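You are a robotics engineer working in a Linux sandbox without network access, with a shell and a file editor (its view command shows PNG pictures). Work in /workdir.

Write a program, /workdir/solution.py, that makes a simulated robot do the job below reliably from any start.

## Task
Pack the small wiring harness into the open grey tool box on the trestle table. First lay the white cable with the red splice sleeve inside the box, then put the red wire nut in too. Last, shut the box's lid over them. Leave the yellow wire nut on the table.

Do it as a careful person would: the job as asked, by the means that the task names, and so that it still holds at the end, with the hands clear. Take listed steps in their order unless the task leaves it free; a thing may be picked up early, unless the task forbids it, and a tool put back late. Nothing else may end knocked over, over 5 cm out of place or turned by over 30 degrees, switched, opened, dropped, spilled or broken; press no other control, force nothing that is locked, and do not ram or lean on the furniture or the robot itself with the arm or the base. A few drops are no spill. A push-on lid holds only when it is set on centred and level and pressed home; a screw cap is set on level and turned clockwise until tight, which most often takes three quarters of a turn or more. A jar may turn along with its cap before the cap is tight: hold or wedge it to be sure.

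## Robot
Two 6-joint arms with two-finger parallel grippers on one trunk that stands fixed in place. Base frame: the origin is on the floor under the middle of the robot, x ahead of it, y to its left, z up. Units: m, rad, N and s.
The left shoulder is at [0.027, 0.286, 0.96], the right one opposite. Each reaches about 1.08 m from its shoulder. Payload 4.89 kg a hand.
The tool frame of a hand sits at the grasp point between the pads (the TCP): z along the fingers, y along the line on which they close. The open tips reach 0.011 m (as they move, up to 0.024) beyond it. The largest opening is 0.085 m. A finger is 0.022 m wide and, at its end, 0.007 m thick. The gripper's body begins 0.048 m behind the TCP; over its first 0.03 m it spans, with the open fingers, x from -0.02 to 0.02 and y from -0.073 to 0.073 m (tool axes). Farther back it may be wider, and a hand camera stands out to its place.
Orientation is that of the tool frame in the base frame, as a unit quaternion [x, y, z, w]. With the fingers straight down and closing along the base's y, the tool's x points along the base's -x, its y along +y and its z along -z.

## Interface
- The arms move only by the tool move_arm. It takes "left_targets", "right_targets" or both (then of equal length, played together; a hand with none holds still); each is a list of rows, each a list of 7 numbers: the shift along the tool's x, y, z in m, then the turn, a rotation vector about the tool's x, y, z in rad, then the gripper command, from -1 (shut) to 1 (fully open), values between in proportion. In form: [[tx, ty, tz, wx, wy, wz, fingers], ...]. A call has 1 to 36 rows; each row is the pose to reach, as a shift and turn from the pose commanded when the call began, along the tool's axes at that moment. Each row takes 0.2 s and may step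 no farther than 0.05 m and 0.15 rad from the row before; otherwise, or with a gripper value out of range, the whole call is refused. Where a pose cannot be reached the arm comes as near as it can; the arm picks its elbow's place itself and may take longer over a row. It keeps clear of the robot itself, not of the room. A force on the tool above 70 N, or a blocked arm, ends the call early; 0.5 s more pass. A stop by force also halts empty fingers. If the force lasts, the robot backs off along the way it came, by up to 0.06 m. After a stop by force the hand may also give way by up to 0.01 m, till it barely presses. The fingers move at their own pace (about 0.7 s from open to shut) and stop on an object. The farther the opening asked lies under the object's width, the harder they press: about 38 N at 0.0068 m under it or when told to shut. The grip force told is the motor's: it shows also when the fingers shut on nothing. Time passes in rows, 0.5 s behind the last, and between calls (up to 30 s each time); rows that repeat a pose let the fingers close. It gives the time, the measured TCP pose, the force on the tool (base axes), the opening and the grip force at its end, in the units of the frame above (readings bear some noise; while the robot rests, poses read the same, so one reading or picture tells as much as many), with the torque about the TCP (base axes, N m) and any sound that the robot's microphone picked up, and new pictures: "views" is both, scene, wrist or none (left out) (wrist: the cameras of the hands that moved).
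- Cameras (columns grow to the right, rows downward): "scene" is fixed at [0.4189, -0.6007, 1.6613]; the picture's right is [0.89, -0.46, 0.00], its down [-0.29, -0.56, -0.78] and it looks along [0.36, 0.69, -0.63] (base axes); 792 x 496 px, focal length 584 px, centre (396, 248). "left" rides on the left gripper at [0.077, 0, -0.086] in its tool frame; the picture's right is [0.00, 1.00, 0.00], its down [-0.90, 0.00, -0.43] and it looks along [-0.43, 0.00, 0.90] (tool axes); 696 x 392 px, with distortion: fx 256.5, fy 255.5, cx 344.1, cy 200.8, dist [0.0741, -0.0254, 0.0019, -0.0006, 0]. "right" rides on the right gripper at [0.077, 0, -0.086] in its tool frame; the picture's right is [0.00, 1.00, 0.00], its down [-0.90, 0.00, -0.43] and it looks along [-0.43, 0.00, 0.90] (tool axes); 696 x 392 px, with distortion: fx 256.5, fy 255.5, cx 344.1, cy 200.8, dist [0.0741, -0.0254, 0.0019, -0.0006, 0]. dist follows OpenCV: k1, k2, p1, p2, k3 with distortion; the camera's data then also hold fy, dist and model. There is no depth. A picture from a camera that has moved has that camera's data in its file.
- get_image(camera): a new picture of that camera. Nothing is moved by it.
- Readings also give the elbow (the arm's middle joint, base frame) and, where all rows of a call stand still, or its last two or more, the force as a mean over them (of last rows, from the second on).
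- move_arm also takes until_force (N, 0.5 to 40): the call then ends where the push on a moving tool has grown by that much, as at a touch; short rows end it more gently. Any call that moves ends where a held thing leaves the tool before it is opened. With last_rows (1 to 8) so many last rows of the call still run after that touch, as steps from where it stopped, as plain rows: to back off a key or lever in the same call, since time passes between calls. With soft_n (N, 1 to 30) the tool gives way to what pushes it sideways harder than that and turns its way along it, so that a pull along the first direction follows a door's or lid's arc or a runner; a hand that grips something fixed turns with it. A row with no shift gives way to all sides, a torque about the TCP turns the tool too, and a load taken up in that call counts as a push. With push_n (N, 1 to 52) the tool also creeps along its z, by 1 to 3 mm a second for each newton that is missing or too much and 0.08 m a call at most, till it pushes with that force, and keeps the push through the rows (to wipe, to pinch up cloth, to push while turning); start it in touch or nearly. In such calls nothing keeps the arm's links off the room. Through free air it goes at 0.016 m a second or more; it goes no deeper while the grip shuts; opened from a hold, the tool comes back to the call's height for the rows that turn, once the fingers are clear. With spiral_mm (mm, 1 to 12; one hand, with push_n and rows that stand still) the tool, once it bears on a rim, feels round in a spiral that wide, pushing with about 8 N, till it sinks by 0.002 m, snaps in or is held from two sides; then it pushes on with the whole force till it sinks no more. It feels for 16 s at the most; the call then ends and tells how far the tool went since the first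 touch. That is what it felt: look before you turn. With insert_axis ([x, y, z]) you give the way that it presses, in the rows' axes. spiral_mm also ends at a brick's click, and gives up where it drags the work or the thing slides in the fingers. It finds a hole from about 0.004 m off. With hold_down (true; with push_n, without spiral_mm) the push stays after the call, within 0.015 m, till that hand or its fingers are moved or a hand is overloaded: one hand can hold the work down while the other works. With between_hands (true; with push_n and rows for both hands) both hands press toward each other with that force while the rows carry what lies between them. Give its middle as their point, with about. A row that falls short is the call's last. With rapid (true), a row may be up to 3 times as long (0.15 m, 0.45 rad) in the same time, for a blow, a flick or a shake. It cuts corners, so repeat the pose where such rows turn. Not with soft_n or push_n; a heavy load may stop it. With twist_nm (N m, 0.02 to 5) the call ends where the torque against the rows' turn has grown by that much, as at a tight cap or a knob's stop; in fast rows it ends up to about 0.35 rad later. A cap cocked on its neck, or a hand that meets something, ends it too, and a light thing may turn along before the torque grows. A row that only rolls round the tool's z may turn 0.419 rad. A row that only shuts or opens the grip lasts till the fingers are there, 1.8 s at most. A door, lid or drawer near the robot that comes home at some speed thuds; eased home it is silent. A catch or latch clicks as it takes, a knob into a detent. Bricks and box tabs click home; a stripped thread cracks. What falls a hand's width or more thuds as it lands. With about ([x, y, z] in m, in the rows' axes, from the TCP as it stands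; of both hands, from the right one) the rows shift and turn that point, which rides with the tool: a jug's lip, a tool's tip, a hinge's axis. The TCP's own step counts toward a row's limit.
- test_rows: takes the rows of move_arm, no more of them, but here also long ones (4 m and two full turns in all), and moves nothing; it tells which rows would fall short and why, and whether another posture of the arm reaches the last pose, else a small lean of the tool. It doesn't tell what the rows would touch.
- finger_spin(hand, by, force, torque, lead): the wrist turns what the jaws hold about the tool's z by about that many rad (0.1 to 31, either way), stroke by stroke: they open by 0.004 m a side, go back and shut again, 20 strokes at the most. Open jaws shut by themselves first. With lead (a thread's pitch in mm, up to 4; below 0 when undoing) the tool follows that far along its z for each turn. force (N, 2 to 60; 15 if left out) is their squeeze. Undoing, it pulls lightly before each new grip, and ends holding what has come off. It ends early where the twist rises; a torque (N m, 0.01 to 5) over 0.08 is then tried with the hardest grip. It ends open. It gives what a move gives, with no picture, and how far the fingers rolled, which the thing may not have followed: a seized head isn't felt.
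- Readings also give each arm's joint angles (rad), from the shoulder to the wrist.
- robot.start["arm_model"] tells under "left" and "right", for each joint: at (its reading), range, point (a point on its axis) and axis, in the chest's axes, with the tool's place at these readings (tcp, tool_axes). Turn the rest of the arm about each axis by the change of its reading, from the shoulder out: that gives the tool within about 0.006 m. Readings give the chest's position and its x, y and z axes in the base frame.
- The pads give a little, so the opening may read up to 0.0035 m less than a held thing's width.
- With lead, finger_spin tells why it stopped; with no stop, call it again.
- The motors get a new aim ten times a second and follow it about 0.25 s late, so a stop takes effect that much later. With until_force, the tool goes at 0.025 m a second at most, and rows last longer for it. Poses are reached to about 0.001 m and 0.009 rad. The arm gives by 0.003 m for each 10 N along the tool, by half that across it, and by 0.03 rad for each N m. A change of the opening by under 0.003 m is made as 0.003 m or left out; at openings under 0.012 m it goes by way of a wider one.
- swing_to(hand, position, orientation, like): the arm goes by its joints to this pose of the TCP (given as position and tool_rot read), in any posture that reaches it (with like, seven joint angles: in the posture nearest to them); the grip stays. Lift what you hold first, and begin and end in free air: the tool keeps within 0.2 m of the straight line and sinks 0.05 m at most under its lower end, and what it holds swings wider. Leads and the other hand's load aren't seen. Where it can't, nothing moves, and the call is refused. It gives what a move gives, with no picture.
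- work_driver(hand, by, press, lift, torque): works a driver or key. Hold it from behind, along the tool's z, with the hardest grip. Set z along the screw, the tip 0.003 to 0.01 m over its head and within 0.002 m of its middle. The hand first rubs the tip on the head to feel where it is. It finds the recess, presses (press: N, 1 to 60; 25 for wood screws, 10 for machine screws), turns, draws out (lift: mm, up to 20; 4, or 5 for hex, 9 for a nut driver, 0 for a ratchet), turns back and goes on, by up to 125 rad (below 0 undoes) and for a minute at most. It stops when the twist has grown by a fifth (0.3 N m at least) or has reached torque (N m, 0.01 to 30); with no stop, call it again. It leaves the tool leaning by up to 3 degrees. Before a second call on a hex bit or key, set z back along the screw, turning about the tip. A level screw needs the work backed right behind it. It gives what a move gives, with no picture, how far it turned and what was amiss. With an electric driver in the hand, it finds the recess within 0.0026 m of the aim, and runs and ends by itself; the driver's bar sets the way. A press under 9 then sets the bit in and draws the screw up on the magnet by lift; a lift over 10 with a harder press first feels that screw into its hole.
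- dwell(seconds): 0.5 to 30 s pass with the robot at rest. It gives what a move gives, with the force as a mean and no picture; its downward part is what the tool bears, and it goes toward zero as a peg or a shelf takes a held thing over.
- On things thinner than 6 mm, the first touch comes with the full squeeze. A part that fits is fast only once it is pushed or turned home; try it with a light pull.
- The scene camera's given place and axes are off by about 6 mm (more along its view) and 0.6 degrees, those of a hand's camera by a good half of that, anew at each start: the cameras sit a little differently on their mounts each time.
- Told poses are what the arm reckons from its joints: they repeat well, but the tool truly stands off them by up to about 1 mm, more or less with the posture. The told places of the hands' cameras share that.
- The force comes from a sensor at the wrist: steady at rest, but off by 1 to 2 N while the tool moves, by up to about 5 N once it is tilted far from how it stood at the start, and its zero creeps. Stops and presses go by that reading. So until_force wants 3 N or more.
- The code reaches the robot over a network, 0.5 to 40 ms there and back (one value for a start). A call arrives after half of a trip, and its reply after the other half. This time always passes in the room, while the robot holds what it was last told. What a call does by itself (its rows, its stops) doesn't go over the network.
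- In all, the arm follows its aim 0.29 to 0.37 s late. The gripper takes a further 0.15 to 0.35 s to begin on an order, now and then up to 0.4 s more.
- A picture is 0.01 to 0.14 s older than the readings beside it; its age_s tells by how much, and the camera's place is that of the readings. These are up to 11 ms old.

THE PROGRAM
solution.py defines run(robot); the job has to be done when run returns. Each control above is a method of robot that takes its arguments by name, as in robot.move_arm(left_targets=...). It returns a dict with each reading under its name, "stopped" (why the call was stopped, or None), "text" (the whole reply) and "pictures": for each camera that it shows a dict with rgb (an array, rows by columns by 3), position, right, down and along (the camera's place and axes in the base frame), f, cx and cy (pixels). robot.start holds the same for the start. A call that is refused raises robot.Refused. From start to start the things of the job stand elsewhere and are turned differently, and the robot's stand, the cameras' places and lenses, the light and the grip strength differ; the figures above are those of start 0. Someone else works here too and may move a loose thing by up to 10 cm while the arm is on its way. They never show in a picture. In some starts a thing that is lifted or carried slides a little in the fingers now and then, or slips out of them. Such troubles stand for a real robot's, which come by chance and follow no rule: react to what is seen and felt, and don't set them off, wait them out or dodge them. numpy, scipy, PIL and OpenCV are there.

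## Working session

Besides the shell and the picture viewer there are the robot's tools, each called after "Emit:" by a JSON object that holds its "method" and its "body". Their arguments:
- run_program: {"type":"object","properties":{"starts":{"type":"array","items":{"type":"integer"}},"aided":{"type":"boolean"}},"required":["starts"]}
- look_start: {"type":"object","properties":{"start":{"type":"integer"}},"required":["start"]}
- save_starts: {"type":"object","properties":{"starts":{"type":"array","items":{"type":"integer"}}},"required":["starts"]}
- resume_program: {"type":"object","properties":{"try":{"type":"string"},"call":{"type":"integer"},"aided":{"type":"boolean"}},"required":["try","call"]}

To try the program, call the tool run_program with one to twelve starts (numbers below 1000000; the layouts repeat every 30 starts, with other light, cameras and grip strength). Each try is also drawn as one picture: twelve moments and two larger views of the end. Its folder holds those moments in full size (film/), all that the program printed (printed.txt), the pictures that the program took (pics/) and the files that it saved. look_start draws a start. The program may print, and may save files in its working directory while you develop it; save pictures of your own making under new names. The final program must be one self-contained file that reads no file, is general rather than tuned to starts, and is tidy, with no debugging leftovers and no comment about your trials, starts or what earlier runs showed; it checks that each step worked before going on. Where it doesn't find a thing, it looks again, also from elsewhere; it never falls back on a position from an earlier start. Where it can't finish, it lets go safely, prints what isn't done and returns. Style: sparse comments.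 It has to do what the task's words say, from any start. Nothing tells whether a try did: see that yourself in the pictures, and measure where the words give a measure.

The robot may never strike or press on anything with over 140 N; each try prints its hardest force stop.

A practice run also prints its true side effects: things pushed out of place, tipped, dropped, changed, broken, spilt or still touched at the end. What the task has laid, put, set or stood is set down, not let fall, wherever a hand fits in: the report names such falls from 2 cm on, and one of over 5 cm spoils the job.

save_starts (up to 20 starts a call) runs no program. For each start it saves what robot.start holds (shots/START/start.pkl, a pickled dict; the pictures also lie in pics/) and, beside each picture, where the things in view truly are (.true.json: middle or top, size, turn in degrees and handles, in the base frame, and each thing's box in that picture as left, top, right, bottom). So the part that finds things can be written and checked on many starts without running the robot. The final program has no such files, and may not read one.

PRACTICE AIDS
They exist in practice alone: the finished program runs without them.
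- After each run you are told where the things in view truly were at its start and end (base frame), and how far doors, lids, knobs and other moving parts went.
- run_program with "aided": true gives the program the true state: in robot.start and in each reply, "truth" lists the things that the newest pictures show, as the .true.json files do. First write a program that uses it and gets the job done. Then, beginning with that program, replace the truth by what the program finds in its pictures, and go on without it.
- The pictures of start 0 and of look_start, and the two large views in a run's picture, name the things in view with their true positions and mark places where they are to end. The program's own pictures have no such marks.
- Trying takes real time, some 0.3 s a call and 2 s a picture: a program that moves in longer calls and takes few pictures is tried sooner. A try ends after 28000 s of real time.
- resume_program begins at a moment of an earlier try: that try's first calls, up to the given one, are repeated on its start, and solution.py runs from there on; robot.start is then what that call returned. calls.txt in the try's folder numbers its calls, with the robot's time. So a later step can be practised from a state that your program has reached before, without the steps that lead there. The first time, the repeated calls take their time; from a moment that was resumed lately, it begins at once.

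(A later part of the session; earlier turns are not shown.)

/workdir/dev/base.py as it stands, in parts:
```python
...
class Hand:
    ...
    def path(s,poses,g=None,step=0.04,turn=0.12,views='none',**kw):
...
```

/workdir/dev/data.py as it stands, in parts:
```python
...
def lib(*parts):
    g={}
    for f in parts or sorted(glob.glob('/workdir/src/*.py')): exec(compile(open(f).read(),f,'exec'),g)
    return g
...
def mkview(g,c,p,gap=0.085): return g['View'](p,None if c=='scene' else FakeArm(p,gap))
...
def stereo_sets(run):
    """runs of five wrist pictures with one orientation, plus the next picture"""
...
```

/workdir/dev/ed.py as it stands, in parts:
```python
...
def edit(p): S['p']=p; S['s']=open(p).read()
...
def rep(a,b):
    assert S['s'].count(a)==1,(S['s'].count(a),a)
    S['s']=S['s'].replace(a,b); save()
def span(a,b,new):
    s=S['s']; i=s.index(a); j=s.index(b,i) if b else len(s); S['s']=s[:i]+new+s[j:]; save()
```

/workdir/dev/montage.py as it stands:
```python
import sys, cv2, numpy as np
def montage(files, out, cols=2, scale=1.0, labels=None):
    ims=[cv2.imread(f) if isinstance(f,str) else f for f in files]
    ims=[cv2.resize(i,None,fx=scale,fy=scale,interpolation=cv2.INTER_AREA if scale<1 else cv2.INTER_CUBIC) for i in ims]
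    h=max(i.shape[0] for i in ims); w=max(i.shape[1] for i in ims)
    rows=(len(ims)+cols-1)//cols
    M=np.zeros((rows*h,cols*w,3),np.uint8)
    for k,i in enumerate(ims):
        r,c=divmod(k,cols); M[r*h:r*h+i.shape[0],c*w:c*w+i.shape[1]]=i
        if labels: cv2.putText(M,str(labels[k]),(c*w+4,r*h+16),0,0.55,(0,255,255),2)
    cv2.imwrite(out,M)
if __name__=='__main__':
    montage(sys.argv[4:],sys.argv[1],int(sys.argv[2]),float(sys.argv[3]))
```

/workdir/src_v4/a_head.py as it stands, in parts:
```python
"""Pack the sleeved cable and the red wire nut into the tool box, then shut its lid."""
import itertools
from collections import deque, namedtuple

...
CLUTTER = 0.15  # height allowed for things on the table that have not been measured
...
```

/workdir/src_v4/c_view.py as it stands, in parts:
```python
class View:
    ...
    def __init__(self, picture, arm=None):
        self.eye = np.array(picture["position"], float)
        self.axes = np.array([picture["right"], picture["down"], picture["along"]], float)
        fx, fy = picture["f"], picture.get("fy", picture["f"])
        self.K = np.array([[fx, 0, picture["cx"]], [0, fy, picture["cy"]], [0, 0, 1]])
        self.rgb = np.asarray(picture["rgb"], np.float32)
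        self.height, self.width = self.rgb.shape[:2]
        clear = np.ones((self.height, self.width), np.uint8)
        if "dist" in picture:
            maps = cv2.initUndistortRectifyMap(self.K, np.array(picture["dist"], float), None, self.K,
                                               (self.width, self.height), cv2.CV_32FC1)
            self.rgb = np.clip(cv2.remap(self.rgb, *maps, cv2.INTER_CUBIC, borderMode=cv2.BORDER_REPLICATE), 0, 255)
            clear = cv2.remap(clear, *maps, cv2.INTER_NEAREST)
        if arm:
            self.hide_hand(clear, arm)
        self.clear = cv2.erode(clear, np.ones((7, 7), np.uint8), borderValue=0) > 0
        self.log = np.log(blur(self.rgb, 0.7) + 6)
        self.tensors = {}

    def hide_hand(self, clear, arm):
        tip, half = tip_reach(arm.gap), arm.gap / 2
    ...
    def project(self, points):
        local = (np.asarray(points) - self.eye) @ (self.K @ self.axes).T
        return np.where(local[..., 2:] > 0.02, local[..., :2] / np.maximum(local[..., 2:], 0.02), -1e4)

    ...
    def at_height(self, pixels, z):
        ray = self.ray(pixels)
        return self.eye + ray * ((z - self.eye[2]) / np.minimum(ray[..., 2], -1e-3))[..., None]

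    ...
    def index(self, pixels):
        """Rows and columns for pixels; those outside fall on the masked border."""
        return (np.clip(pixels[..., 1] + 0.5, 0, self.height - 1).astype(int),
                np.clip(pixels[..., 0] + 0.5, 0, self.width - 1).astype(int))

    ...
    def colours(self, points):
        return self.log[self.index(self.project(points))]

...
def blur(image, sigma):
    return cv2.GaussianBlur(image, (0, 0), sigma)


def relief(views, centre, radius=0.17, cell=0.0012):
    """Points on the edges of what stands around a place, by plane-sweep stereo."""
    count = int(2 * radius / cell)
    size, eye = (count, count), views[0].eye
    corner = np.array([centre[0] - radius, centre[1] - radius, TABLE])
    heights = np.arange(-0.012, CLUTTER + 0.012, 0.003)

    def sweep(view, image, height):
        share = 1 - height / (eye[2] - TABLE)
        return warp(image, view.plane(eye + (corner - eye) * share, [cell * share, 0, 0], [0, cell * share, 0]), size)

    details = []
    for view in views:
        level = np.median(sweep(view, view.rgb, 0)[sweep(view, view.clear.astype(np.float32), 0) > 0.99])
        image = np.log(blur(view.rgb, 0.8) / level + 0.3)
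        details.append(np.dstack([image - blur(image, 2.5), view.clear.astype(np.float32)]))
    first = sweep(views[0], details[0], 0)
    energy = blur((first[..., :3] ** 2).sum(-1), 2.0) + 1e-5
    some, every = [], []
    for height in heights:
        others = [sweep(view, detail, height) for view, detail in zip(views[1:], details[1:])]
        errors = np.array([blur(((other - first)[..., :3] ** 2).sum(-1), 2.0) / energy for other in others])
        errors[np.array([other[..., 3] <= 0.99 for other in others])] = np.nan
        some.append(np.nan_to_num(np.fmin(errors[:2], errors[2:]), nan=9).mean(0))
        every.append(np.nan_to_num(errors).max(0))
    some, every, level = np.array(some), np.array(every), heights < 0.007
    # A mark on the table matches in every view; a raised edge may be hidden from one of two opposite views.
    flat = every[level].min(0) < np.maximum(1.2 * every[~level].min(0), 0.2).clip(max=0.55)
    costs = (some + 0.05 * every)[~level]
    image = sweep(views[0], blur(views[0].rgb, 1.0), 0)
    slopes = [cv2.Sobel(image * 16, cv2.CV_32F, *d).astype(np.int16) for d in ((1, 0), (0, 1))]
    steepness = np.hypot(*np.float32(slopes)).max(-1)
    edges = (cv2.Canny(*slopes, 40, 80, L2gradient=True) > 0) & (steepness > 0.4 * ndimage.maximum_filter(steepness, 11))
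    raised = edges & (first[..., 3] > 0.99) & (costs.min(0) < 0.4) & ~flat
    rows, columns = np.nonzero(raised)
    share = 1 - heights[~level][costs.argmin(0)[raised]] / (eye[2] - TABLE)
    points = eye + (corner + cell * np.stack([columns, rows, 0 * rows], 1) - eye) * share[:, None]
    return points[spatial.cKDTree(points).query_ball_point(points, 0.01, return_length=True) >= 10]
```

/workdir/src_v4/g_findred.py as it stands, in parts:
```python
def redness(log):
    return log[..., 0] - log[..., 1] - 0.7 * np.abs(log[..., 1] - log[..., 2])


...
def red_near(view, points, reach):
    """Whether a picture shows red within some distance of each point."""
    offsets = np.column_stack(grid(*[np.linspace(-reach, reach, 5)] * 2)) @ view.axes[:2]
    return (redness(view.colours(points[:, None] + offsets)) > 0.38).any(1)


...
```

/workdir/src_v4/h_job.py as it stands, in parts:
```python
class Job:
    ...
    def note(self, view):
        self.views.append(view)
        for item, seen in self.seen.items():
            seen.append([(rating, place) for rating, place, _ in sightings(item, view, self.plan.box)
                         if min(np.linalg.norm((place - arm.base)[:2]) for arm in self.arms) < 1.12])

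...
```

Emit:
{"method": "run_program", "body": {"starts": [264,265,266,267,269,271,272,273,274,275,276,277], "aided": false}}

```text
start 264: the program ran to its end; ended at 275 s after 105 calls; force stops 0; side effects: none; picture: runs/033_start264/film.png
truly, at the start (base frame, m): sleeved cable splice middle [0.711, 0.023, 0.78], turned -48.0 degrees; tool box middle [0.667, -0.342, 0.836], turned -96.0 degrees; wire nut middle [0.967, 0.183, 0.788], turned -76.0 degrees; tool box lid middle [0.841, -0.36, 0.992], turned to 105.0 degrees (shut 0.0, open 105.0)
truly, at the end (base frame, m): sleeved cable splice middle [0.69, -0.295, 0.784], turned -66.0 degrees; tool box middle [0.667, -0.342, 0.836], turned -96.0 degrees; wire nut middle [0.671, -0.372, 0.792], turned -156.0 degrees; tool box lid middle [0.666, -0.342, 0.942], turned to -0.0 degrees (shut 0.0, open 105.0)
truly, parts that move: tool box lid turns from 0 (shut) to 105 (open) degrees: 105 at the start, -0 to 105 on the way, -0 at the end; screw gun direction switch slides from 0 (shut) to 8 (open) mm: 0 at the start, 0 to 0 on the way, 0 at the end; screw gun chuck turns from 0 (shut) to 360 (open) degrees: -0 at the start, -0 to -0 on the way, -0 at the end; screw gun trigger slides from 0 (shut) to 8 (open) mm: -0 at the start, -0 to -0 on the way, -0 at the end; pack five release button turns from 0 (shut) to 12 (open) degrees: -0 at the start, -0 to -0 on the way, -0 at the end; third cleat screw slides from 0 (shut) to 16 (open) mm: -0 at the start, -0 to -0 on the way, -0 at the end; second cleat screw slides from 0 (shut) to 10 (open) mm: 0 at the start, 0 to 0 on the way, 0 at the end; first cleat screw slides from 0 (shut) to 10 (open) mm: 0 at the start, 0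 to 0 on the way, 0 at the end

start 265: the program ran to its end; ended at 223 s after 84 calls; force stops 0; side effects: none; picture: runs/033_start265/film.png
truly, at the start (base frame, m): sleeved cable splice middle [0.763, 0.423, 0.78], turned -27.0 degrees; tool box middle [0.747, -0.077, 0.836], turned 92.0 degrees; wire nut middle [1.035, 0.341, 0.788], turned 99.0 degrees; tool box lid middle [0.572, -0.084, 0.992], turned to 105.0 degrees (shut 0.0, open 105.0)
truly, at the end (base frame, m): sleeved cable splice middle [0.728, -0.002, 0.784], turned 63.0 degrees; tool box middle [0.748, -0.077, 0.836], turned 92.0 degrees; wire nut middle [0.736, -0.131, 0.792], turned -13.0 degrees; tool box lid middle [0.749, -0.077, 0.942], turned to -0.0 degrees (shut 0.0, open 105.0)
truly, parts that move: tool box lid turns from 0 (shut) to 105 (open) degrees: 105 at the start, -0 to 105 on the way, -0 at the end; screw gun chuck turns from 0 (shut) to 360 (open) degrees: -0 at the start, -0 to -0 on the way, -0 at the end; first cleat screw slides from 0 (shut) to 10 (open) mm: 0 at the start, 0 to 0 on the way, 0 at the end; second cleat screw slides from 0 (shut) to 10 (open) mm: 0 at the start, 0 to 0 on the way, 0 at the end; third cleat screw slides from 0 (shut) to 16 (open) mm: -0 at the start, -0 to -0 on the way, -0 at the end; screw gun direction switch slides from 0 (shut) to 8 (open) mm: 0 at the start, 0 to 0 on the way, 0 at the end; screw gun trigger slides from 0 (shut) to 8 (open) mm: -0 at the start, -0 to -0 on the way, -0 at the end; pack five release button turns from 0 (shut) to 12 (open) degrees: -0 at the start, -0 to -0 on the way, -0 at the end

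start 266: the program ran to its end; ended at 269 s after 105 calls; force stops 0; side effects: none; picture: runs/033_start266/film.png
truly, at the start (base frame, m): sleeved cable splice middle [0.734, 0.217, 0.78], turned 51.0 degrees; tool box middle [0.718, -0.24, 0.836], turned -83.0 degrees; wire nut middle [1.001, 0.092, 0.788], turned 164.0 degrees; tool box lid middle [0.891, -0.219, 0.992], turned to 105.0 degrees (shut 0.0, open 105.0)
truly, at the end (base frame, m): sleeved cable splice middle [0.708, -0.167, 0.784], turned 67.0 degrees; tool box middle [0.717, -0.24, 0.836], turned -83.0 degrees; wire nut middle [0.724, -0.316, 0.792], turned 62.0 degrees; tool box lid middle [0.716, -0.24, 0.942], turned to -0.0 degrees (shut 0.0, open 105.0)
truly, parts that move: tool box lid turns from 0 (shut) to 105 (open) degrees: 105 at the start, -0 to 105 on the way, -0 at the end; screw gun chuck turns from 0 (shut) to 360 (open) degrees: -0 at the start, -0 to -0 on the way, 0 at the end; screw gun direction switch slides from 0 (shut) to 8 (open) mm: 0 at the start, 0 to 0 on the way, 0 at the end; screw gun trigger slides from 0 (shut) to 8 (open) mm: -0 at the start, -0 to -0 on the way, -0 at the end; third cleat screw slides from 0 (shut) to 16 (open) mm: -0 at the start, -0 to -0 on the way, -0 at the end; first cleat screw slides from 0 (shut) to 10 (open) mm: 0 at the start, 0 to 0 on the way, 0 at the end; second cleat screw slides from 0 (shut) to 10 (open) mm: 0 at the start, 0 to 0 on the way, 0 at the end; pack six release button turns from 0 (shut) to 12 (open) degrees: -0 at the start, -0 to -0 on the way, -0 at the end

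start 267: the program ran to its end; ended at 218 s after 82 calls; force stops 0; side effects: none; picture: runs/033_start267/film.png
truly, at the start (base frame, m): sleeved cable splice middle [0.692, 0.15, 0.78], turned -117.0 degrees; tool box middle [0.692, -0.284, 0.836], turned 88.0 degrees; wire nut middle [0.97, 0.379, 0.788], turned 41.0 degrees; tool box lid middle [0.517, -0.278, 0.992], turned to 105.0 degrees (shut 0.0, open 105.0)
truly, at the end (base frame, m): sleeved cable splice middle [0.662, -0.287, 0.784], turned -122.0 degrees; tool box middle [0.693, -0.284, 0.836], turned 88.0 degrees; wire nut middle [0.694, -0.19, 0.792], turned 80.0 degrees; tool box lid middle [0.694, -0.284, 0.942], turned to -0.0 degrees (shut 0.0, open 105.0)
truly, parts that move: tool box lid turns from 0 (shut) to 105 (open) degrees: 105 at the start, -0 to 105 on the way, -0 at the end; screw gun chuck turns from 0 (shut) to 360 (open) degrees: -0 at the start, -0 to -0 on the way, -0 at the end; screw gun direction switch slides from 0 (shut) to 8 (open) mm: 0 at the start, 0 to 0 on the way, 0 at the end; screw gun trigger slides from 0 (shut) to 8 (open) mm: -0 at the start, -0 to -0 on the way, -0 at the end; third cleat screw slides from 0 (shut) to 16 (open) mm: -0 at the start, -0 to -0 on the way, -0 at the end; second cleat screw slides from 0 (shut) to 10 (open) mm: 0 at the start, 0 to 0 on the way, 0 at the end; first cleat screw slides from 0 (shut) to 10 (open) mm: 0 at the start, 0 to 0 on the way, 0 at the end; table charger switch turns from 0 (shut) to 52 (open) degrees: -0 at the start, -0 to -0 on the way, -0 at the end

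start 269: the program ran to its end; ended at 276 s after 101 calls; force stops 0; side effects: none; picture: runs/033_start269/film.png
truly, at the start (base frame, m): sleeved cable splice middle [0.723, 0.443, 0.78], turned -21.0 degrees; tool box middle [0.691, -0.065, 0.836], turned -92.0 degrees; wire nut middle [0.957, 0.193, 0.788], turned -78.0 degrees; tool box lid middle [0.866, -0.071, 0.992], turned to 105.0 degrees (shut 0.0, open 105.0)
truly, at the end (base frame, m): sleeved cable splice middle [0.692, -0.012, 0.784], turned -62.0 degrees; tool box middle [0.69, -0.065, 0.836], turned -92.0 degrees; wire nut middle [0.688, -0.138, 0.792], turned -128.0 degrees; tool box lid middle [0.689, -0.065, 0.942], turned to -0.0 degrees (shut 0.0, open 105.0)
truly, parts that move: tool box lid turns from 0 (shut) to 105 (open) degrees: 105 at the start, -0 to 105 on the way, -0 at the end; screw gun chuck turns from 0 (shut) to 360 (open) degrees: -0 at the start, -0 to -0 on the way, -0 at the end; first cleat screw slides from 0 (shut) to 10 (open) mm: 0 at the start, 0 to 0 on the way, 0 at the end; second cleat screw slides from 0 (shut) to 10 (open) mm: 0 at the start, 0 to 0 on the way, 0 at the end; third cleat screw slides from 0 (shut) to 16 (open) mm: -0 at the start, -0 to -0 on the way, -0 at the end; screw gun direction switch slides from 0 (shut) to 8 (open) mm: 0 at the start, 0 to 0 on the way, 0 at the end; screw gun trigger slides from 0 (shut) to 8 (open) mm: -0 at the start, -0 to -0 on the way, -0 at the end; pack five release button turns from 0 (shut) to 12 (open) degrees: -0 at the start, -0 to -0 on the way, -0 at the end

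start 271: the program did not end by itself; ended at 150 s after 66 calls; force stops 0; side effects: table wirenut1 is still touched; picture: runs/033_start271/film.png
truly, at the start (base frame, m): sleeved cable splice middle [0.665, 0.39, 0.78], turned 48.0 degrees; tool box middle [0.69, -0.1, 0.836], turned -90.0 degrees; wire nut middle [0.982, 0.312, 0.788], turned -93.0 degrees; tool box lid middle [0.865, -0.1, 0.992], turned to 105.0 degrees (shut 0.0, open 105.0)
truly, at the end (base frame, m): sleeved cable splice middle [0.689, -0.02, 0.784], turned 60.0 degrees; tool box middle [0.69, -0.1, 0.837], turned -90.0 degrees; wire nut middle [0.702, -0.118, 0.802], turned -148.0 degrees; tool box lid middle [0.865, -0.1, 0.992], turned to 105.0 degrees (shut 0.0, open 105.0); carpenter pencil middle [0.84, -0.1, 0.779], turned 90.0 degrees; screw gun middle [0.941, 0.041, 0.809], turned 75.0 degrees; battery pack middle [0.925, -0.27, 0.861], turned -90.0 degrees; table charger middle [0.92, -0.3, 0.803], turned -90.0 degrees; pack six release button middle [0.925, -0.327, 0.86], turned to -0.0 degrees (shut 0.0, open 12.0); table charger switch middle [0.907, -0.35, 0.837], turned to -0.0 degrees (shut 0.0, open 52.0); screw gun chuck middle [0.914, 0.146, 0.807], turned to -0.0 degrees (shut 0.0, open 360.0); battery pack middle [1.054, 0.006, 0.812], turned 75.0 degrees; wire nut middle [0.9, 0.205, 0.788], turned 0.0 degrees; pack five release button middle [1.067, 0.061, 0.812], turned to -0.0 degrees (shut 0.0, open 12.0); marked block middle [1.13, -0.11, 0.794], turned 10.0 degrees
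truly, parts that move: tool box lid turns from 0 (shut) to 105 (open) degrees: 105 at the start, 105 to 105 on the way, 105 at the end; screw gun chuck turns from 0 (shut) to 360 (open) degrees: -0 at the start, -0 to -0 on the way, -0 at the end; second cleat screw slides from 0 (shut) to 10 (open) mm: 0 at the start, 0 to 0 on the way, 0 at the end; third cleat screw slides from 0 (shut) to 16 (open) mm: -0 at the start, -0 to -0 on the way, -0 at the end; first cleat screw slides from 0 (shut) to 10 (open) mm: 0 at the start, 0 to 0 on the way, 0 at the end; pack five release button turns from 0 (shut) to 12 (open) degrees: -0 at the start, -0 to -0 on the way, -0 at the end; table charger switch turns from 0 (shut) to 52 (open) degrees: -0 at the start, -0 to -0 on the way, -0 at the end; screw gun trigger slides from 0 (shut) to 8 (open) mm: -0 at the start, -0 to -0 on the way, -0 at the end

start 272: the simulator could not run this start; take another

start 273: the program ran to its end; ended at 261 s after 101 calls; force stops 0; side effects: none; picture: runs/033_start273/film.png
truly, at the start (base frame, m): sleeved cable splice middle [0.758, 0.26, 0.78], turned 152.0 degrees; tool box middle [0.74, -0.2, 0.836], turned -90.0 degrees; wire nut middle [0.884, 0.238, 0.788], turned -138.0 degrees; tool box lid middle [0.915, -0.2, 0.992], turned to 105.0 degrees (shut 0.0, open 105.0)
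truly, at the end (base frame, m): sleeved cable splice middle [0.739, -0.124, 0.784], turned -120.0 degrees; tool box middle [0.739, -0.2, 0.836], turned -90.0 degrees; wire nut middle [0.768, -0.198, 0.792], turned 161.0 degrees; tool box lid middle [0.738, -0.2, 0.942], turned to -0.0 degrees (shut 0.0, open 105.0)
truly, parts that move: tool box lid turns from 0 (shut) to 105 (open) degrees: 105 at the start, -0 to 105 on the way, -0 at the end; screw gun chuck turns from 0 (shut) to 360 (open) degrees: -0 at the start, -0 to -0 on the way, -0 at the end; screw gun direction switch slides from 0 (shut) to 8 (open) mm: 0 at the start, 0 to 0 on the way, 0 at the end; third cleat screw slides from 0 (shut) to 16 (open) mm: -0 at the start, -0 to -0 on the way, -0 at the end; second cleat screw slides from 0 (shut) to 10 (open) mm: 0 at the start, 0 to 0 on the way, 0 at the end; first cleat screw slides from 0 (shut) to 10 (open) mm: 0 at the start, 0 to 0 on the way, 0 at the end; pack six release button turns from 0 (shut) to 12 (open) degrees: -0 at the start, -0 to -0 on the way, -0 at the end; screw gun trigger slides from 0 (shut) to 8 (open) mm: -0 at the start, -0 to -0 on the way, -0 at the end

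start 274: the program ran to its end; ended at 238 s after 83 calls; force stops 0; side effects: none; picture: runs/033_start274/film.png
truly, at the start (base frame, m): sleeved cable splice middle [0.792, 0.269, 0.78], turned 124.0 degrees; tool box middle [0.74, -0.1, 0.836], turned -90.0 degrees; wire nut middle [0.88, 0.221, 0.788], turned 137.0 degrees; tool box lid middle [0.915, -0.1, 0.992], turned to 105.0 degrees (shut 0.0, open 105.0)
truly, at the end (base frame, m): sleeved cable splice middle [0.742, -0.044, 0.784], turned 105.0 degrees; tool box middle [0.74, -0.1, 0.837], turned -90.0 degrees; wire nut middle [0.757, -0.194, 0.792], turned 88.0 degrees; tool box lid middle [0.739, -0.1, 0.942], turned to -0.0 degrees (shut 0.0, open 105.0)
truly, parts that move: tool box lid turns from 0 (shut) to 105 (open) degrees: 105 at the start, -0 to 105 on the way, -0 at the end; screw gun chuck turns from 0 (shut) to 360 (open) degrees: -0 at the start, -0 to -0 on the way, -0 at the end; screw gun direction switch slides from 0 (shut) to 8 (open) mm: 0 at the start, 0 to 0 on the way, 0 at the end; screw gun trigger slides from 0 (shut) to 8 (open) mm: -0 at the start, -0 to -0 on the way, -0 at the end; pack five release button turns from 0 (shut) to 12 (open) degrees: -0 at the start, -0 to -0 on the way, -0 at the end; third cleat screw slides from 0 (shut) to 16 (open) mm: -0 at the start, -0 to -0 on the way, -0 at the end; second cleat screw slides from 0 (shut) to 10 (open) mm: 0 at the start, 0 to 0 on the way, 0 at the end; first cleat screw slides from 0 (shut) to 10 (open) mm: 0 at the start, 0 to 0 on the way, 0 at the end

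start 275: the program ran to its end; ended at 218 s after 83 calls; force stops 0; side effects: none; picture: runs/033_start275/film.png
truly, at the start (base frame, m): sleeved cable splice middle [0.703, 0.284, 0.78], turned 98.0 degrees; tool box middle [0.701, -0.197, 0.836], turned -86.0 degrees; wire nut middle [0.832, 0.144, 0.788], turned -82.0 degrees; tool box lid middle [0.875, -0.186, 0.992], turned to 105.0 degrees (shut 0.0, open 105.0)
truly, at the end (base frame, m): sleeved cable splice middle [0.697, -0.144, 0.784], turned 63.0 degrees; tool box middle [0.7, -0.197, 0.836], turned -86.0 degrees; wire nut middle [0.732, -0.194, 0.792], turned 166.0 degrees; tool box lid middle [0.699, -0.197, 0.942], turned to -0.0 degrees (shut 0.0, open 105.0)
truly, parts that move: tool box lid turns from 0 (shut) to 105 (open) degrees: 105 at the start, -0 to 105 on the way, -0 at the end; screw gun chuck turns from 0 (shut) to 360 (open) degrees: -0 at the start, -0 to -0 on the way, -0 at the end; screw gun direction switch slides from 0 (shut) to 8 (open) mm: 0 at the start, 0 to 0 on the way, 0 at the end; screw gun trigger slides from 0 (shut) to 8 (open) mm: -0 at the start, -0 to -0 on the way, -0 at the end; third cleat screw slides from 0 (shut) to 16 (open) mm: -0 at the start, -0 to -0 on the way, -0 at the end; first cleat screw slides from 0 (shut) to 10 (open) mm: 0 at the start, 0 to 0 on the way, 0 at the end; second cleat screw slides from 0 (shut) to 10 (open) mm: 0 at the start, 0 to 0 on the way, 0 at the end; pack six release button turns from 0 (shut) to 12 (open) degrees: -0 at the start, -0 to -0 on the way, -0 at the end

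start 276: the simulator could not run this start; take another

start 277: the program ran to its end; ended at 328 s after 131 calls; force stops 0; side effects: none; picture: runs/033_start277/film.png
truly, at the start (base frame, m): sleeved cable splice middle [0.686, 0.339, 0.78], turned 125.0 degrees; tool box middle [0.69, -0.15, 0.836], turned -90.0 degrees; wire nut middle [0.977, 0.232, 0.788], turned 70.0 degrees; tool box lid middle [0.865, -0.15, 0.992], turned to 105.0 degrees (shut 0.0, open 105.0)
truly, at the end (base frame, m): sleeved cable splice middle [0.687, -0.071, 0.784], turned 61.0 degrees; tool box middle [0.69, -0.15, 0.836], turned -90.0 degrees; wire nut middle [0.696, -0.171, 0.786], turned -145.0 degrees; tool box lid middle [0.689, -0.15, 0.942], turned to -0.0 degrees (shut 0.0, open 105.0)
truly, parts that move: tool box lid turns from 0 (shut) to 105 (open) degrees: 105 at the start, -0 to 105 on the way, -0 at the end; screw gun chuck turns from 0 (shut) to 360 (open) degrees: -0 at the start, -0 to -0 on the way, -0 at the end; third cleat screw slides from 0 (shut) to 16 (open) mm: -0 at the start, -0 to -0 on the way, -0 at the end; second cleat screw slides from 0 (shut) to 10 (open) mm: 0 at the start, 0 to 0 on the way, 0 at the end; first cleat screw slides from 0 (shut) to 10 (open) mm: 0 at the start, 0 to 0 on the way, 0 at the end; pack six release button turns from 0 (shut) to 12 (open) degrees: -0 at the start, -0 to -0 on the way, -0 at the end; table charger switch turns from 0 (shut) to 52 (open) degrees: -0 at the start, -0 to -0 on the way, -0 at the end; screw gun trigger slides from 0 (shut) to 8 (open) mm: -0 at the start, -0 to -0 on the way, -0 at the end
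```

```bash
cd /workdir && ls -la runs/033_start271 runs/033_start272 runs/033_start276 2>&1 | head -50; echo ---; cat runs/033_start271/printed.txt; echo ---; tail -15 runs/033_start271/calls.txt | cut -c1-300; echo; free -m; nproc; df -h /workdir /tmp | cat; du -sh runs
```

```text
runs/033_start271:
total 1584
drwxr-xr-x   4 agent agent    4096 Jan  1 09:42 .
drwxr-xr-x 164 agent agent    4096 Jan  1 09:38 ..
-rw-r--r--   1 agent agent    1291 Jan  1  1970 calls.txt
drwxr-xr-x   2 agent agent    4096 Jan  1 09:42 film
-rw-r--r--   1 agent agent 1528678 Jan  1  1970 film.png
drwxr-xr-x   2 agent agent    4096 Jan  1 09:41 pics
-rw-r--r--   1 agent agent       0 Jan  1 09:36 printed.txt
-rw-r--r--   1 agent agent   67691 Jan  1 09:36 solution.py

runs/033_start272:
total 84
drwxr-xr-x   4 agent agent  4096 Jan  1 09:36 .
drwxr-xr-x 164 agent agent  4096 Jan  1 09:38 ..
drwxr-xr-x   2 agent agent  4096 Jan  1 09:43 .link
drwxr-xr-x   2 agent agent  4096 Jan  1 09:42 pics
-rw-r--r--   1 agent agent     0 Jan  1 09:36 printed.txt
-rw-r--r--   1 agent agent 67691 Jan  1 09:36 solution.py

runs/033_start276:
total 84
drwxr-xr-x   4 agent agent  4096 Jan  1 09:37 .
drwxr-xr-x 164 agent agent  4096 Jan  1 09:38 ..
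drwxr-xr-x   2 agent agent  4096 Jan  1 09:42 .link
drwxr-xr-x   2 agent agent  4096 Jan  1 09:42 pics
-rw-r--r--   1 agent agent     0 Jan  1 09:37 printed.txt
-rw-r--r--   1 agent agent 67691 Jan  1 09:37 solution.py
---
---
52 111.5 s get_image
53 117.6 s move_arm
54 123.1 s move_arm
55 123.1 s get_image
56 125.5 s move_arm
57 127.9 s move_arm
58 127.9 s get_image
59 130.4 s move_arm
60 131.2 s move_arm
61 133.7 s move_arm
62 136.3 s move_arm
63 141.4 s move_arm
64 141.4 s get_image
65 141.4 s get_image
66 149.7 s move_arm

               total        used        free      shared  buff/cache   available
Mem:            3984         322        3701          13         169        3662
Swap:              0           0           0
2
Filesystem      Size  Used Avail Use% Mounted on
/dev/vda        252G  5.2G   77G   7% /
/dev/vda        252G  5.2G   77G   7% /
3.5G	runs
```

View /workdir/runs/033_start271/film.png

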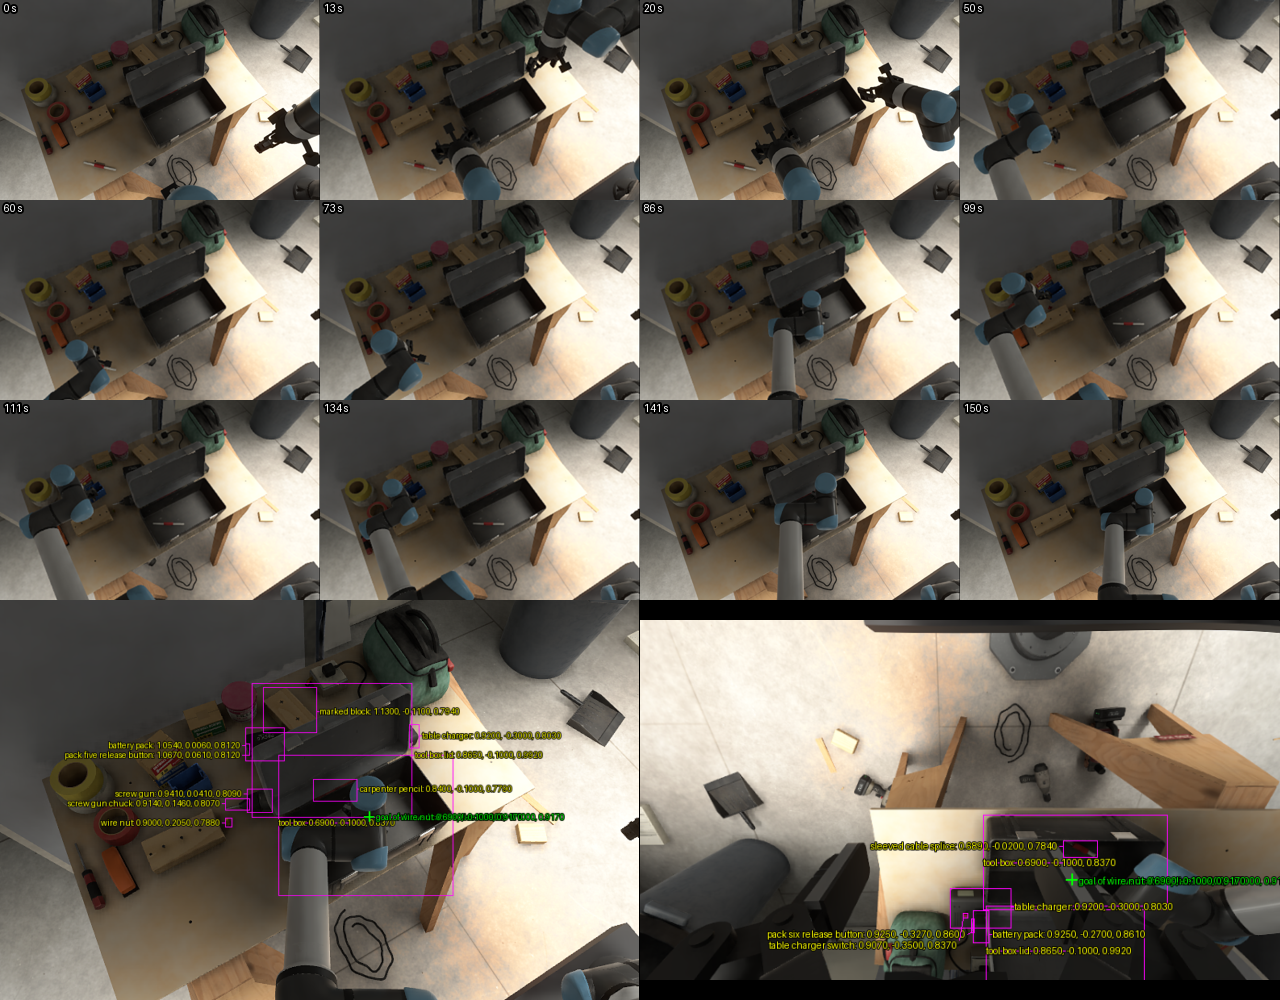

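```bash
cd /workdir && cat dev/fake.py; echo ------; cat dev/data.py; echo ------; cat dev/ed.py; echo -----; cat build.sh; echo ----; cat dev/trace.py; ls runs/033_start277 runs/033_start277/pics | head -30; head -30 runs/033_start277/calls.txt
```

```text
import pickle,json,numpy as np
from scipy.spatial.transform import Rotation as Ro
class Fake:
    class Refused(Exception): pass
    def __init__(s,i):
        s.start=pickle.load(open(f'shots/{i}/start.pkl','rb')); s.start['truth']=json.load(open(f'shots/{i}/pics/000_scene.true.json'))['things']
        s.state={k:v for k,v in s.start.items()}; s.calls=0; s.rows=0
    def move_arm(s,left_targets=None,right_targets=None,**k):
        s.calls+=1
        for n,T in (('left',left_targets),('right',right_targets)):
            if T is None: continue
            T=np.array(T); s.rows+=len(T); assert len(T)<=36
            Z=np.vstack([np.zeros(7),T]); assert np.linalg.norm(np.diff(Z[:,:3],axis=0),axis=1).max()<=0.05
            r=Ro.from_rotvec(Z[:,3:6]); assert (r[:-1].inv()*r[1:]).magnitude().max()<=0.15
            R=Ro.from_quat(s.state[n+'_tool_rot']); s.state[n+'_position']=list(s.state[n+'_position']+R.apply(T[-1,:3])); s.state[n+'_tool_rot']=list((R*r[-1]).as_quat())
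            s.state[n+'_finger_gap']=(T[-1,6]+1)/2*0.085
        return dict(s.state)
    def get_image(s,camera): return dict(s.state)
------
import pickle,glob,json,numpy as np,cv2,sys
sys.path.insert(0,'/workdir/dev')
from montage import montage
STARTS=[60, 62, 63, 67, 69, 71, 73, 76, 80, 85, 87, 89]
def load(i): return pickle.load(open(glob.glob(f'/workdir/runs/006_start{i}/**/data.pkl',recursive=True)[0],'rb'))
def truth(i):
    T={}
    for t in json.load(open(f'/workdir/shots/{i%30}/pics/000_scene.true.json'))['things']: T.setdefault(t['name'],t)
    return T
def bgr(p): return np.ascontiguousarray(p['rgb'][:,:,::-1])
def lib(*parts):
    g={}
    for f in parts or sorted(glob.glob('/workdir/src/*.py')): exec(compile(open(f).read(),f,'exec'),g)
    return g
class FakeArm:
    def __init__(s,p,gap=0.085):
        ax=np.array([p['right'],p['down'],p['along']]); a=np.arcsin(0.43)
        Rc=np.array([[0,1,0],[-np.cos(a),0,-np.sin(a)],[-np.sin(a),0,np.cos(a)]])
        s.R=ax.T@Rc; s.p=np.array(p['position'])-s.R@[0.077,0,-0.086]; s.gap=gap
def mkview(g,c,p,gap=0.085): return g['View'](p,None if c=='scene' else FakeArm(p,gap))
def topview(g,v,centre,radius=0.17,cell=0.0008,z=0.775):
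    n=int(2*radius/cell); im=g['warp'](v.rgb*(0.5+0.5*v.clear[...,None]).astype(np.float32),v.plane(np.array([centre[0]-radius,centre[1]-radius,z]),[cell,0,0],[0,cell,0]),(n,n))
    return np.ascontiguousarray(np.clip(im*110/np.median(im[im>0]),0,255).astype(np.uint8)[:,:,::-1])
def drawpts(im,P,centre,radius=0.17,cell=0.0008):
    col=cv2.applyColorMap(np.clip((P[:,2]-0.775)/0.1*255,0,255).astype(np.uint8)[:,None],cv2.COLORMAP_JET)[:,0]
    for q,c in zip(P,col): cv2.circle(im,(int((q[0]-centre[0]+radius)/cell),int((q[1]-centre[1]+radius)/cell)),1,tuple(map(int,c)),-1)
def pics(run):
    out=[]
    for f in sorted(glob.glob(f'/workdir/runs/{run}/pics/*.png'),key=lambda f:(int(f.split('/')[-1].split('_')[0]),f)):
        p=json.load(open(f[:-4]+'.json')); p['rgb']=cv2.imread(f)[:,:,::-1]; n,c=f.split('/')[-1][:-4].split('_'); out.append((int(n),c,p))
    return out
def stereo_sets(run):
    """runs of five wrist pictures with one orientation, plus the next picture"""
    P=[q for q in pics(run) if q[1]!='scene']; S=[]; i=0
    while i+4<len(P):
        e=[np.array(q[2]['position']) for q in P[i:i+5]]
        if np.abs(np.array(e[1:])-e[0]-[[.04,0,0],[0,.04,0],[-.04,0,0],[0,-.04,0]]).max()<0.006: S.append(P[i:i+6]); i+=5
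        else: i+=1
    return S
------
S={}
def edit(p): S['p']=p; S['s']=open(p).read()
def save(): open(S['p'],'w').write(S['s'])
def rep(a,b):
    assert S['s'].count(a)==1,(S['s'].count(a),a)
    S['s']=S['s'].replace(a,b); save()
def span(a,b,new):
    s=S['s']; i=s.index(a); j=s.index(b,i) if b else len(s); S['s']=s[:i]+new+s[j:]; save()
-----
#!/bin/sh
cd /workdir
if [ "$1" = final ]; then cat src/*.py > solution.py; else cat src/*.py dev/trace.py > solution.py; fi
if [ "$1" = hook ]; then echo "DROPS = $2" >> solution.py; cat dev/hook.py >> solution.py; fi
python3 -c "import ast;ast.parse(open('solution.py').read())" && wc -l solution.py
----


# ---- development tracing (not part of the final program) ----
import time as _time, pickle as _pickle
np.set_printoptions(precision=4, suppress=True, linewidth=200)
_S = {'truth': {}, 'depth': 0, 'robot': None, 't': 0}
def _note(reply):
    _S['t'] = reply.get('t', _S['t'])
    first = {}
    for t in reply.get('truth', []) or []: first.setdefault(t['name'], t)
    _S['truth'].update(first)
_LOG = open('log.txt', 'w')
def _log(*a): print(f"[{_S['t']:6.1f}]", '  ' * _S['depth'], *a, flush=True, file=_LOG)
class _Spy:
    def __init__(s, r): s.r, s.start, s.Refused = r, r.start, r.Refused; _note(r.start)
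    def __getattr__(s, n):
        def call(**k):
            reply = getattr(s.r, n)(**k); _note(reply)
            if n == 'move_arm':
                side = 'left' if 'left_targets' in k else 'right'
                extra = {a: b for a, b in k.items() if 'targets' not in a and a != 'views'}
                short = [l for l in reply['text'].splitlines() if 'short' in l or 'reach' in l]
                if reply['stopped'] or short or 'push_n' in extra: _log('.', side, extra, np.array(reply[side + '_position']), 'F', np.round(reply[side + '_wrist_force'], 1), 'gap', reply[side + '_finger_gap'], str(reply['stopped'])[:90], short)
            for l in reply['text'].splitlines():
                if l.startswith('heard'): _log('!!', l)
            return reply
        return call
def _wrap(cls, name, show):
    f = getattr(cls, name)
    def g(*a, **k):
        _S['depth'] += 1; t0 = _time.process_time()
        try: r = f(*a, **k)
        finally: _S['depth'] -= 1
        _log(name, f'({_time.process_time() - t0:.1f}s)', show(r, *a, **k)); return r
    setattr(cls, name, g)
def _true(item): return _S['truth'].get('wire nut' if item is Nut else 'sleeved cable splice')
def _boxerr(box):
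    b = _S['truth'].get('tool box'); s = f'{box.pose[:2]} {np.degrees(box.pose[2]):.1f}'
    return s + (f" err {(box.pose[:2] - b['centre'][:2]) * 1000} {(np.degrees(box.pose[2]) - b['yaw'] + 180) % 360 - 180:.1f}" if b else '')
def _meas(r, job, item, arm, vp, first):
    if not r: return f'{item.name} at {first.place} rating {first.rating:.2f}: none'
    t, tr = r, _true(item)
    return f"{item.name} {t.centre} r {first.rating:.2f} yaw {np.degrees(np.arctan2(t.axis[1], t.axis[0])):.0f} ground {t.ground:.3f} miss {t.miss * 1000:.1f} pts {len(t.clutter)}" + (f" ERR {((t.centre - tr['centre']) * 1000).round(1)}" if tr else '')
def _lean(R): return f'z {R[:, 2].round(2)} y {R[:, 1].round(2)}'
_wrap(Job, 'find_box', lambda r, j: _boxerr(j.plan.box))
_wrap(Job, 'box_moved', lambda r, j, v: f'{r} ' + _boxerr(j.plan.box))
_wrap(Job, 'measure', _meas)
_wrap(Job, 'look_at', lambda r, j, place, used, higher: f'{place} {higher} {r[0] and r[0].name} {len(r[1])}')
_wrap(Target, 'shows_in', lambda r, *a: r)
_wrap(Planner, 'handling', lambda r, pl, arm, *a: arm.name + (f' {r.grasp[0]} {_lean(r.grasp[1])} cost {r.cost * 1000:.1f}' if r else ' none'))
_wrap(Job, 'pick', lambda r, j, t, h, w: f'{r} {h.arm.name} gap {h.arm.gap}')
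_wrap(Job, 'set_down', lambda r, j, arm, item, seat: f'{r} local {j.plan.box.local(seat.p)} {_lean(seat.R)} cost {seat.cost * 1000:.1f}')
_wrap(Job, 'pack', lambda r, j, item: f'{item.name} {j.plan.box.local(j.packed[-1 if item is Nut else -9])}')
_wrap(Job, 'lid_height', lambda r, *a: r and round(r, 4))
Job.lid_height = staticmethod(Job.lid_height)
_wrap(Planner, 'lid_sweeps', lambda r, pl, arm: f'{arm.name} {len(r)} ' + (f'cost {r[0][0]:.4f} {pl.box.local(r[0][1][-1][0])} {_lean(r[0][1][0][1])}' if r else ''))
_wrap(Job, 'rake', lambda r, j, t: f'{r}')
_wrap(Planner, 'rakes', lambda r, pl, arm, t: f'{arm.name} {len(r)} ' + (f'{r[0][0]} {r[0][1]} {_lean(r[0][2])}' if r else ''))
_wrap(Job, 'shut_lid', lambda r, *a: '')
_grip = Arm.grip
def _g(s, o):
    r = _grip(s, o); _log('grip', o, '->', s.gap, s.p); return r
Arm.grip = _g
_go = Job.go
def _goo(s, arm, goals, hand):
    r = _go(s, arm, goals, hand)
    if r is None: _log('go FAILED', arm.name, len(goals), arm.p, goals[0][0] if goals else '')
    return r
Job.go = _goo
_run = run
def run(robot): _run(_Spy(robot)); _log('cpu', round(_time.process_time(), 1))
_wrap(Planner, 'way_out', lambda r, *a: (r * 1000).round())
runs/033_start277:
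calls.txt
film
film.png
pics
printed.txt
solution.py

runs/033_start277/pics:
000_left.json
000_left.png
000_right.json
000_right.png
000_scene.json
000_scene.png
002_left.json
002_left.png
005_right.json
005_right.png
008_left.json
008_left.png
011_right.json
011_right.png
012_scene.json
012_scene.png
016_left.json
016_left.png
018_left.json
018_left.png
021_left.json
1 2.1 s move_arm
2 2.2 s get_image
3 5.1 s move_arm
4 5.1 s get_image
5 12.0 s move_arm
6 12.0 s get_image
7 18.9 s move_arm
8 18.9 s get_image
9 19.0 s get_image
10 35.1 s move_arm
11 37.8 s move_arm
12 37.8 s get_image
13 39.5 s move_arm
14 39.5 s get_image
15 41.2 s move_arm
16 41.3 s get_image
17 43.0 s move_arm
18 43.0 s get_image
19 44.7 s move_arm
20 44.7 s get_image
21 49.6 s move_arm
22 49.6 s get_image
23 53.0 s move_arm
24 58.5 s move_arm
25 58.5 s get_image
26 60.9 s move_arm
27 63.4 s move_arm
28 63.4 s get_image
29 65.7 s move_arm
30 66.6 s move_arm
```

Emit:
{"method": "save_starts", "body": {"starts": [264,277]}}

```text
shots/264: start.pkl, pics/000_scene.true.json, pics/000_right.true.json, pics/000_left.true.json
shots/277: start.pkl, pics/000_scene.true.json, pics/000_right.true.json, pics/000_left.true.json
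```

```bash
cd /workdir && python3 dev/t_mem.py 033_start277 | tee /tmp/mem_old.txt
```

```text
after import (80, 80)
find_box       8.3s rss/peak (241, 246) 
viewpoints     0.3s rss/peak (241, 241) 
survey         1.1s rss/peak (245, 371) 
grasps         0.2s rss/peak (258, 258) 
seats          0.2s rss/peak (274, 274) 
way_out        0.0s rss/peak (274, 274) 
seats          0.2s rss/peak (287, 287) 
box_moved      1.1s rss/peak (296, 296) 
viewpoints     0.3s rss/peak (329, 329) 
viewpoints     0.3s rss/peak (330, 330) 
survey         1.2s rss/peak (343, 474) 
grasps         0.2s rss/peak (358, 358) 
seats          0.2s rss/peak (373, 373) 
viewpoints     0.3s rss/peak (373, 373) 
viewpoints     0.3s rss/peak (373, 373) 
viewpoints     0.2s rss/peak (376, 376) 
viewpoints     0.2s rss/peak (382, 382) 
viewpoints     0.3s rss/peak (403, 403) 
viewpoints     0.3s rss/peak (410, 410) 
viewpoints     0.3s rss/peak (419, 419) 
viewpoints     0.2s rss/peak (426, 426) 
viewpoints     0.2s rss/peak (426, 426) 
viewpoints     0.2s rss/peak (426, 426) 
viewpoints     0.2s rss/peak (428, 428) 
viewpoints     0.3s rss/peak (451, 451) 
viewpoints     0.2s rss/peak (458, 458) 
viewpoints     0.2s rss/peak (461, 461) 
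viewpoints     0.1s rss/peak (461, 461) 
viewpoints     0.1s rss/peak (462, 462) 
viewpoints     0.3s rss/peak (471, 471) 
viewpoints     0.2s rss/peak (474, 474) 
viewpoints     0.2s rss/peak (474, 474) 
viewpoints     0.3s rss/peak (499, 499) 
viewpoints     0.3s rss/peak (499, 499) 
viewpoints     0.3s rss/peak (499, 499) 
viewpoints     0.2s rss/peak (499, 499) 
end (236, 499) 22.239866182
```

```bash
cd /workdir && grep -n "def relief" -A3 src/*.py | head; grep -n "def red_near" src/*.py; python3 - <<'EOF'
import sys; sys.path.insert(0,'dev')
from ed import *
edit('src/a_head.py')
rep("import itertools\n","import copy\nimport itertools\n")
edit('src/c_view.py')
rep("""        self.tensors = {}

""","""        self.red = redness(self.log) > 0.38
        self.tensors = {}

    def sketch(self):
        \"\"\"A light copy that tells only where the picture is red.\"\"\"
        view = copy.copy(self)
        view.rgb = view.log = view.tensors = None
        return view

""")
rep("""    heights = np.arange(-0.012, CLUTTER + 0.012, 0.003)

""","""
""")
span("    some, every = [], []\n","    image = sweep(views[0], blur(views[0].rgb, 1.0), 0)","""    on_table, off_table, costs, heights = np.full((4, *size), np.inf, np.float32)
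    for height in np.arange(-0.012, CLUTTER + 0.012, 0.003):
        others = [sweep(view, detail, height) for view, detail in zip(views[1:], details[1:])]
        errors = np.array([blur(((other - first)[..., :3] ** 2).sum(-1), 2.0) / energy for other in others])
        errors[np.array([other[..., 3] <= 0.99 for other in others])] = np.nan
        # A mark on the table matches in every view; a raised edge may be hidden from one of two opposite views.
        worst = np.nan_to_num(errors).max(0)
        if height < 0.007:
            on_table = np.minimum(on_table, worst)
        else:
            cost = np.nan_to_num(np.fmin(errors[:2], errors[2:]), nan=9).mean(0) + 0.05 * worst
            heights[cost < costs] = height
            costs, off_table = np.minimum(costs, cost), np.minimum(off_table, worst)
    flat = on_table < np.clip(1.2 * off_table, 0.2, 0.55)
""")
rep("(costs.min(0) < 0.4)","(costs < 0.4)")
rep("heights[~level][costs.argmin(0)[raised]]","heights[raised]")
edit('src/g_findred.py')
rep("(redness(view.colours(points[:, None] + offsets)) > 0.38).any(1)","view.red[view.index(view.project(points[:, None] + offsets))].any(1)")
edit('src/h_job.py')
rep("self.views.append(view)","self.views.append(view.sketch())")
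EOF
grep -n "def relief" -A45 src/c_view.py; python3 dev/t_mem.py 033_start277 | awk 'NR<16 || /end/'
```

```text
src/c_view.py:83:def relief(views, centre, radius=0.17, cell=0.0012):
src/c_view.py-84-    """Points on the edges of what stands around a place, by plane-sweep stereo."""
src/c_view.py-85-    count = int(2 * radius / cell)
src/c_view.py-86-    size, eye = (count, count), views[0].eye
src/g_findred.py:9:def red_near(view, points, reach):
90:def relief(views, centre, radius=0.17, cell=0.0012):
91-    """Points on the edges of what stands around a place, by plane-sweep stereo."""
92-    count = int(2 * radius / cell)
93-    size, eye = (count, count), views[0].eye
94-    corner = np.array([centre[0] - radius, centre[1] - radius, TABLE])
95-
96-    def sweep(view, image, height):
97-        share = 1 - height / (eye[2] - TABLE)
98-        return warp(image, view.plane(eye + (corner - eye) * share, [cell * share, 0, 0], [0, cell * share, 0]), size)
99-
100-    details = []
101-    for view in views:
102-        level = np.median(sweep(view, view.rgb, 0)[sweep(view, view.clear.astype(np.float32), 0) > 0.99])
103-        image = np.log(blur(view.rgb, 0.8) / level + 0.3)
104-        details.append(np.dstack([image - blur(image, 2.5), view.clear.astype(np.float32)]))
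105-    first = sweep(views[0], details[0], 0)
106-    energy = blur((first[..., :3] ** 2).sum(-1), 2.0) + 1e-5
107-    on_table, off_table, costs, heights = np.full((4, *size), np.inf, np.float32)
108-    for height in np.arange(-0.012, CLUTTER + 0.012, 0.003):
109-        others = [sweep(view, detail, height) for view, detail in zip(views[1:], details[1:])]
110-        errors = np.array([blur(((other - first)[..., :3] ** 2).sum(-1), 2.0) / energy for other in others])
111-        errors[np.array([other[..., 3] <= 0.99 for other in others])] = np.nan
112-        # A mark on the table matches in every view; a raised edge may be hidden from one of two opposite views.
113-        worst = np.nan_to_num(errors).max(0)
114-        if height < 0.007:
115-            on_table = np.minimum(on_table, worst)
116-        else:
117-            cost = np.nan_to_num(np.fmin(errors[:2], errors[2:]), nan=9).mean(0) + 0.05 * worst
118-            heights[cost < costs] = height
119-            costs, off_table = np.minimum(costs, cost), np.minimum(off_table, worst)
120-    flat = on_table < np.clip(1.2 * off_table, 0.2, 0.55)
121-    image = sweep(views[0], blur(views[0].rgb, 1.0), 0)
122-    slopes = [cv2.Sobel(image * 16, cv2.CV_32F, *d).astype(np.int16) for d in ((1, 0), (0, 1))]
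123-    steepness = np.hypot(*np.float32(slopes)).max(-1)
124-    edges = (cv2.Canny(*slopes, 40, 80, L2gradient=True) > 0) & (steepness > 0.4 * ndimage.maximum_filter(steepness, 11))
125-    raised = edges & (first[..., 3] > 0.99) & (costs < 0.4) & ~flat
126-    rows, columns = np.nonzero(raised)
127-    share = 1 - heights[raised] / (eye[2] - TABLE)
128-    points = eye + (corner + cell * np.stack([columns, rows, 0 * rows], 1) - eye) * share[:, None]
129-    return points[spatial.cKDTree(points).query_ball_point(points, 0.01, return_length=True) >= 10]
130-
131-
after import (80, 80)
find_box       7.7s rss/peak (116, 246) 
viewpoints     0.2s rss/peak (119, 119) 
survey         0.9s rss/peak (150, 180) 
grasps         0.2s rss/peak (122, 122) 
seats          0.2s rss/peak (125, 140) 
way_out        0.0s rss/peak (125, 125) 
seats          0.2s rss/peak (125, 140) 
box_moved      1.0s rss/peak (120, 151) 
viewpoints     0.3s rss/peak (125, 144) 
viewpoints     0.3s rss/peak (127, 133) 
survey         1.0s rss/peak (155, 191) 
grasps         0.2s rss/peak (155, 155) 
seats          0.2s rss/peak (155, 155) 
viewpoints     0.3s rss/peak (155, 155) 
end (120, 152) 20.275231335
```

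```bash
cd /workdir && cat > dev/t_same.py <<'EOF'
import sys,glob,numpy as np
sys.path.insert(0,'/workdir/dev')
from data import *
old=lib(*sorted(glob.glob('/workdir/src_v4/*.py'))); new=lib()
rng=np.random.default_rng(0)
for run in ('033_start264','033_start266','033_start269','033_start277'):
    for S in stereo_sets(run):
        out=[]
        for g in (old,new):
            V=[mkview(g,c,p) for _,c,p in S[:5]]
            c=V[0].at_height(np.array([344.,200.]),0.775)
            pts=c+np.random.default_rng(1).uniform(-.2,.2,(3000,3))*[1,1,0]
            out.append((g['relief'](V,c),g['red_near'](V[0].sketch() if g is new else V[0],pts,0.008)))
        (a,r),(b,s)=out
        print(run,len(a),len(b),np.abs(a-b).max() if a.shape==b.shape else 'differs',r.sum(),(r==s).all())
EOF
python3 dev/t_same.py
```

```text
033_start264 90 90 3.0994414812468563e-09 69 True
033_start264 295 295 3.3974647539736225e-09 112 True
033_start264 1452 1452 3.0994414812468563e-09 166 True
033_start266 94 94 1.7881393032936899e-09 52 True
033_start266 129 129 7.748603980672897e-10 45 True
033_start266 1673 1673 3.0994414812468563e-09 46 True
033_start269 382 382 6.198883073516015e-09 40 True
033_start269 448 448 7.748603980672897e-10 112 True
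033_start269 2876 2876 3.3974647539736225e-09 115 True
033_start277 29 29 7.748603980672897e-10 45 True
033_start277 117 117 2.5033950468156263e-09 83 True
033_start277 1549 1549 3.0994414812468563e-09 278 True
033_start277 561 561 1.7881393032936899e-09 33 True
```

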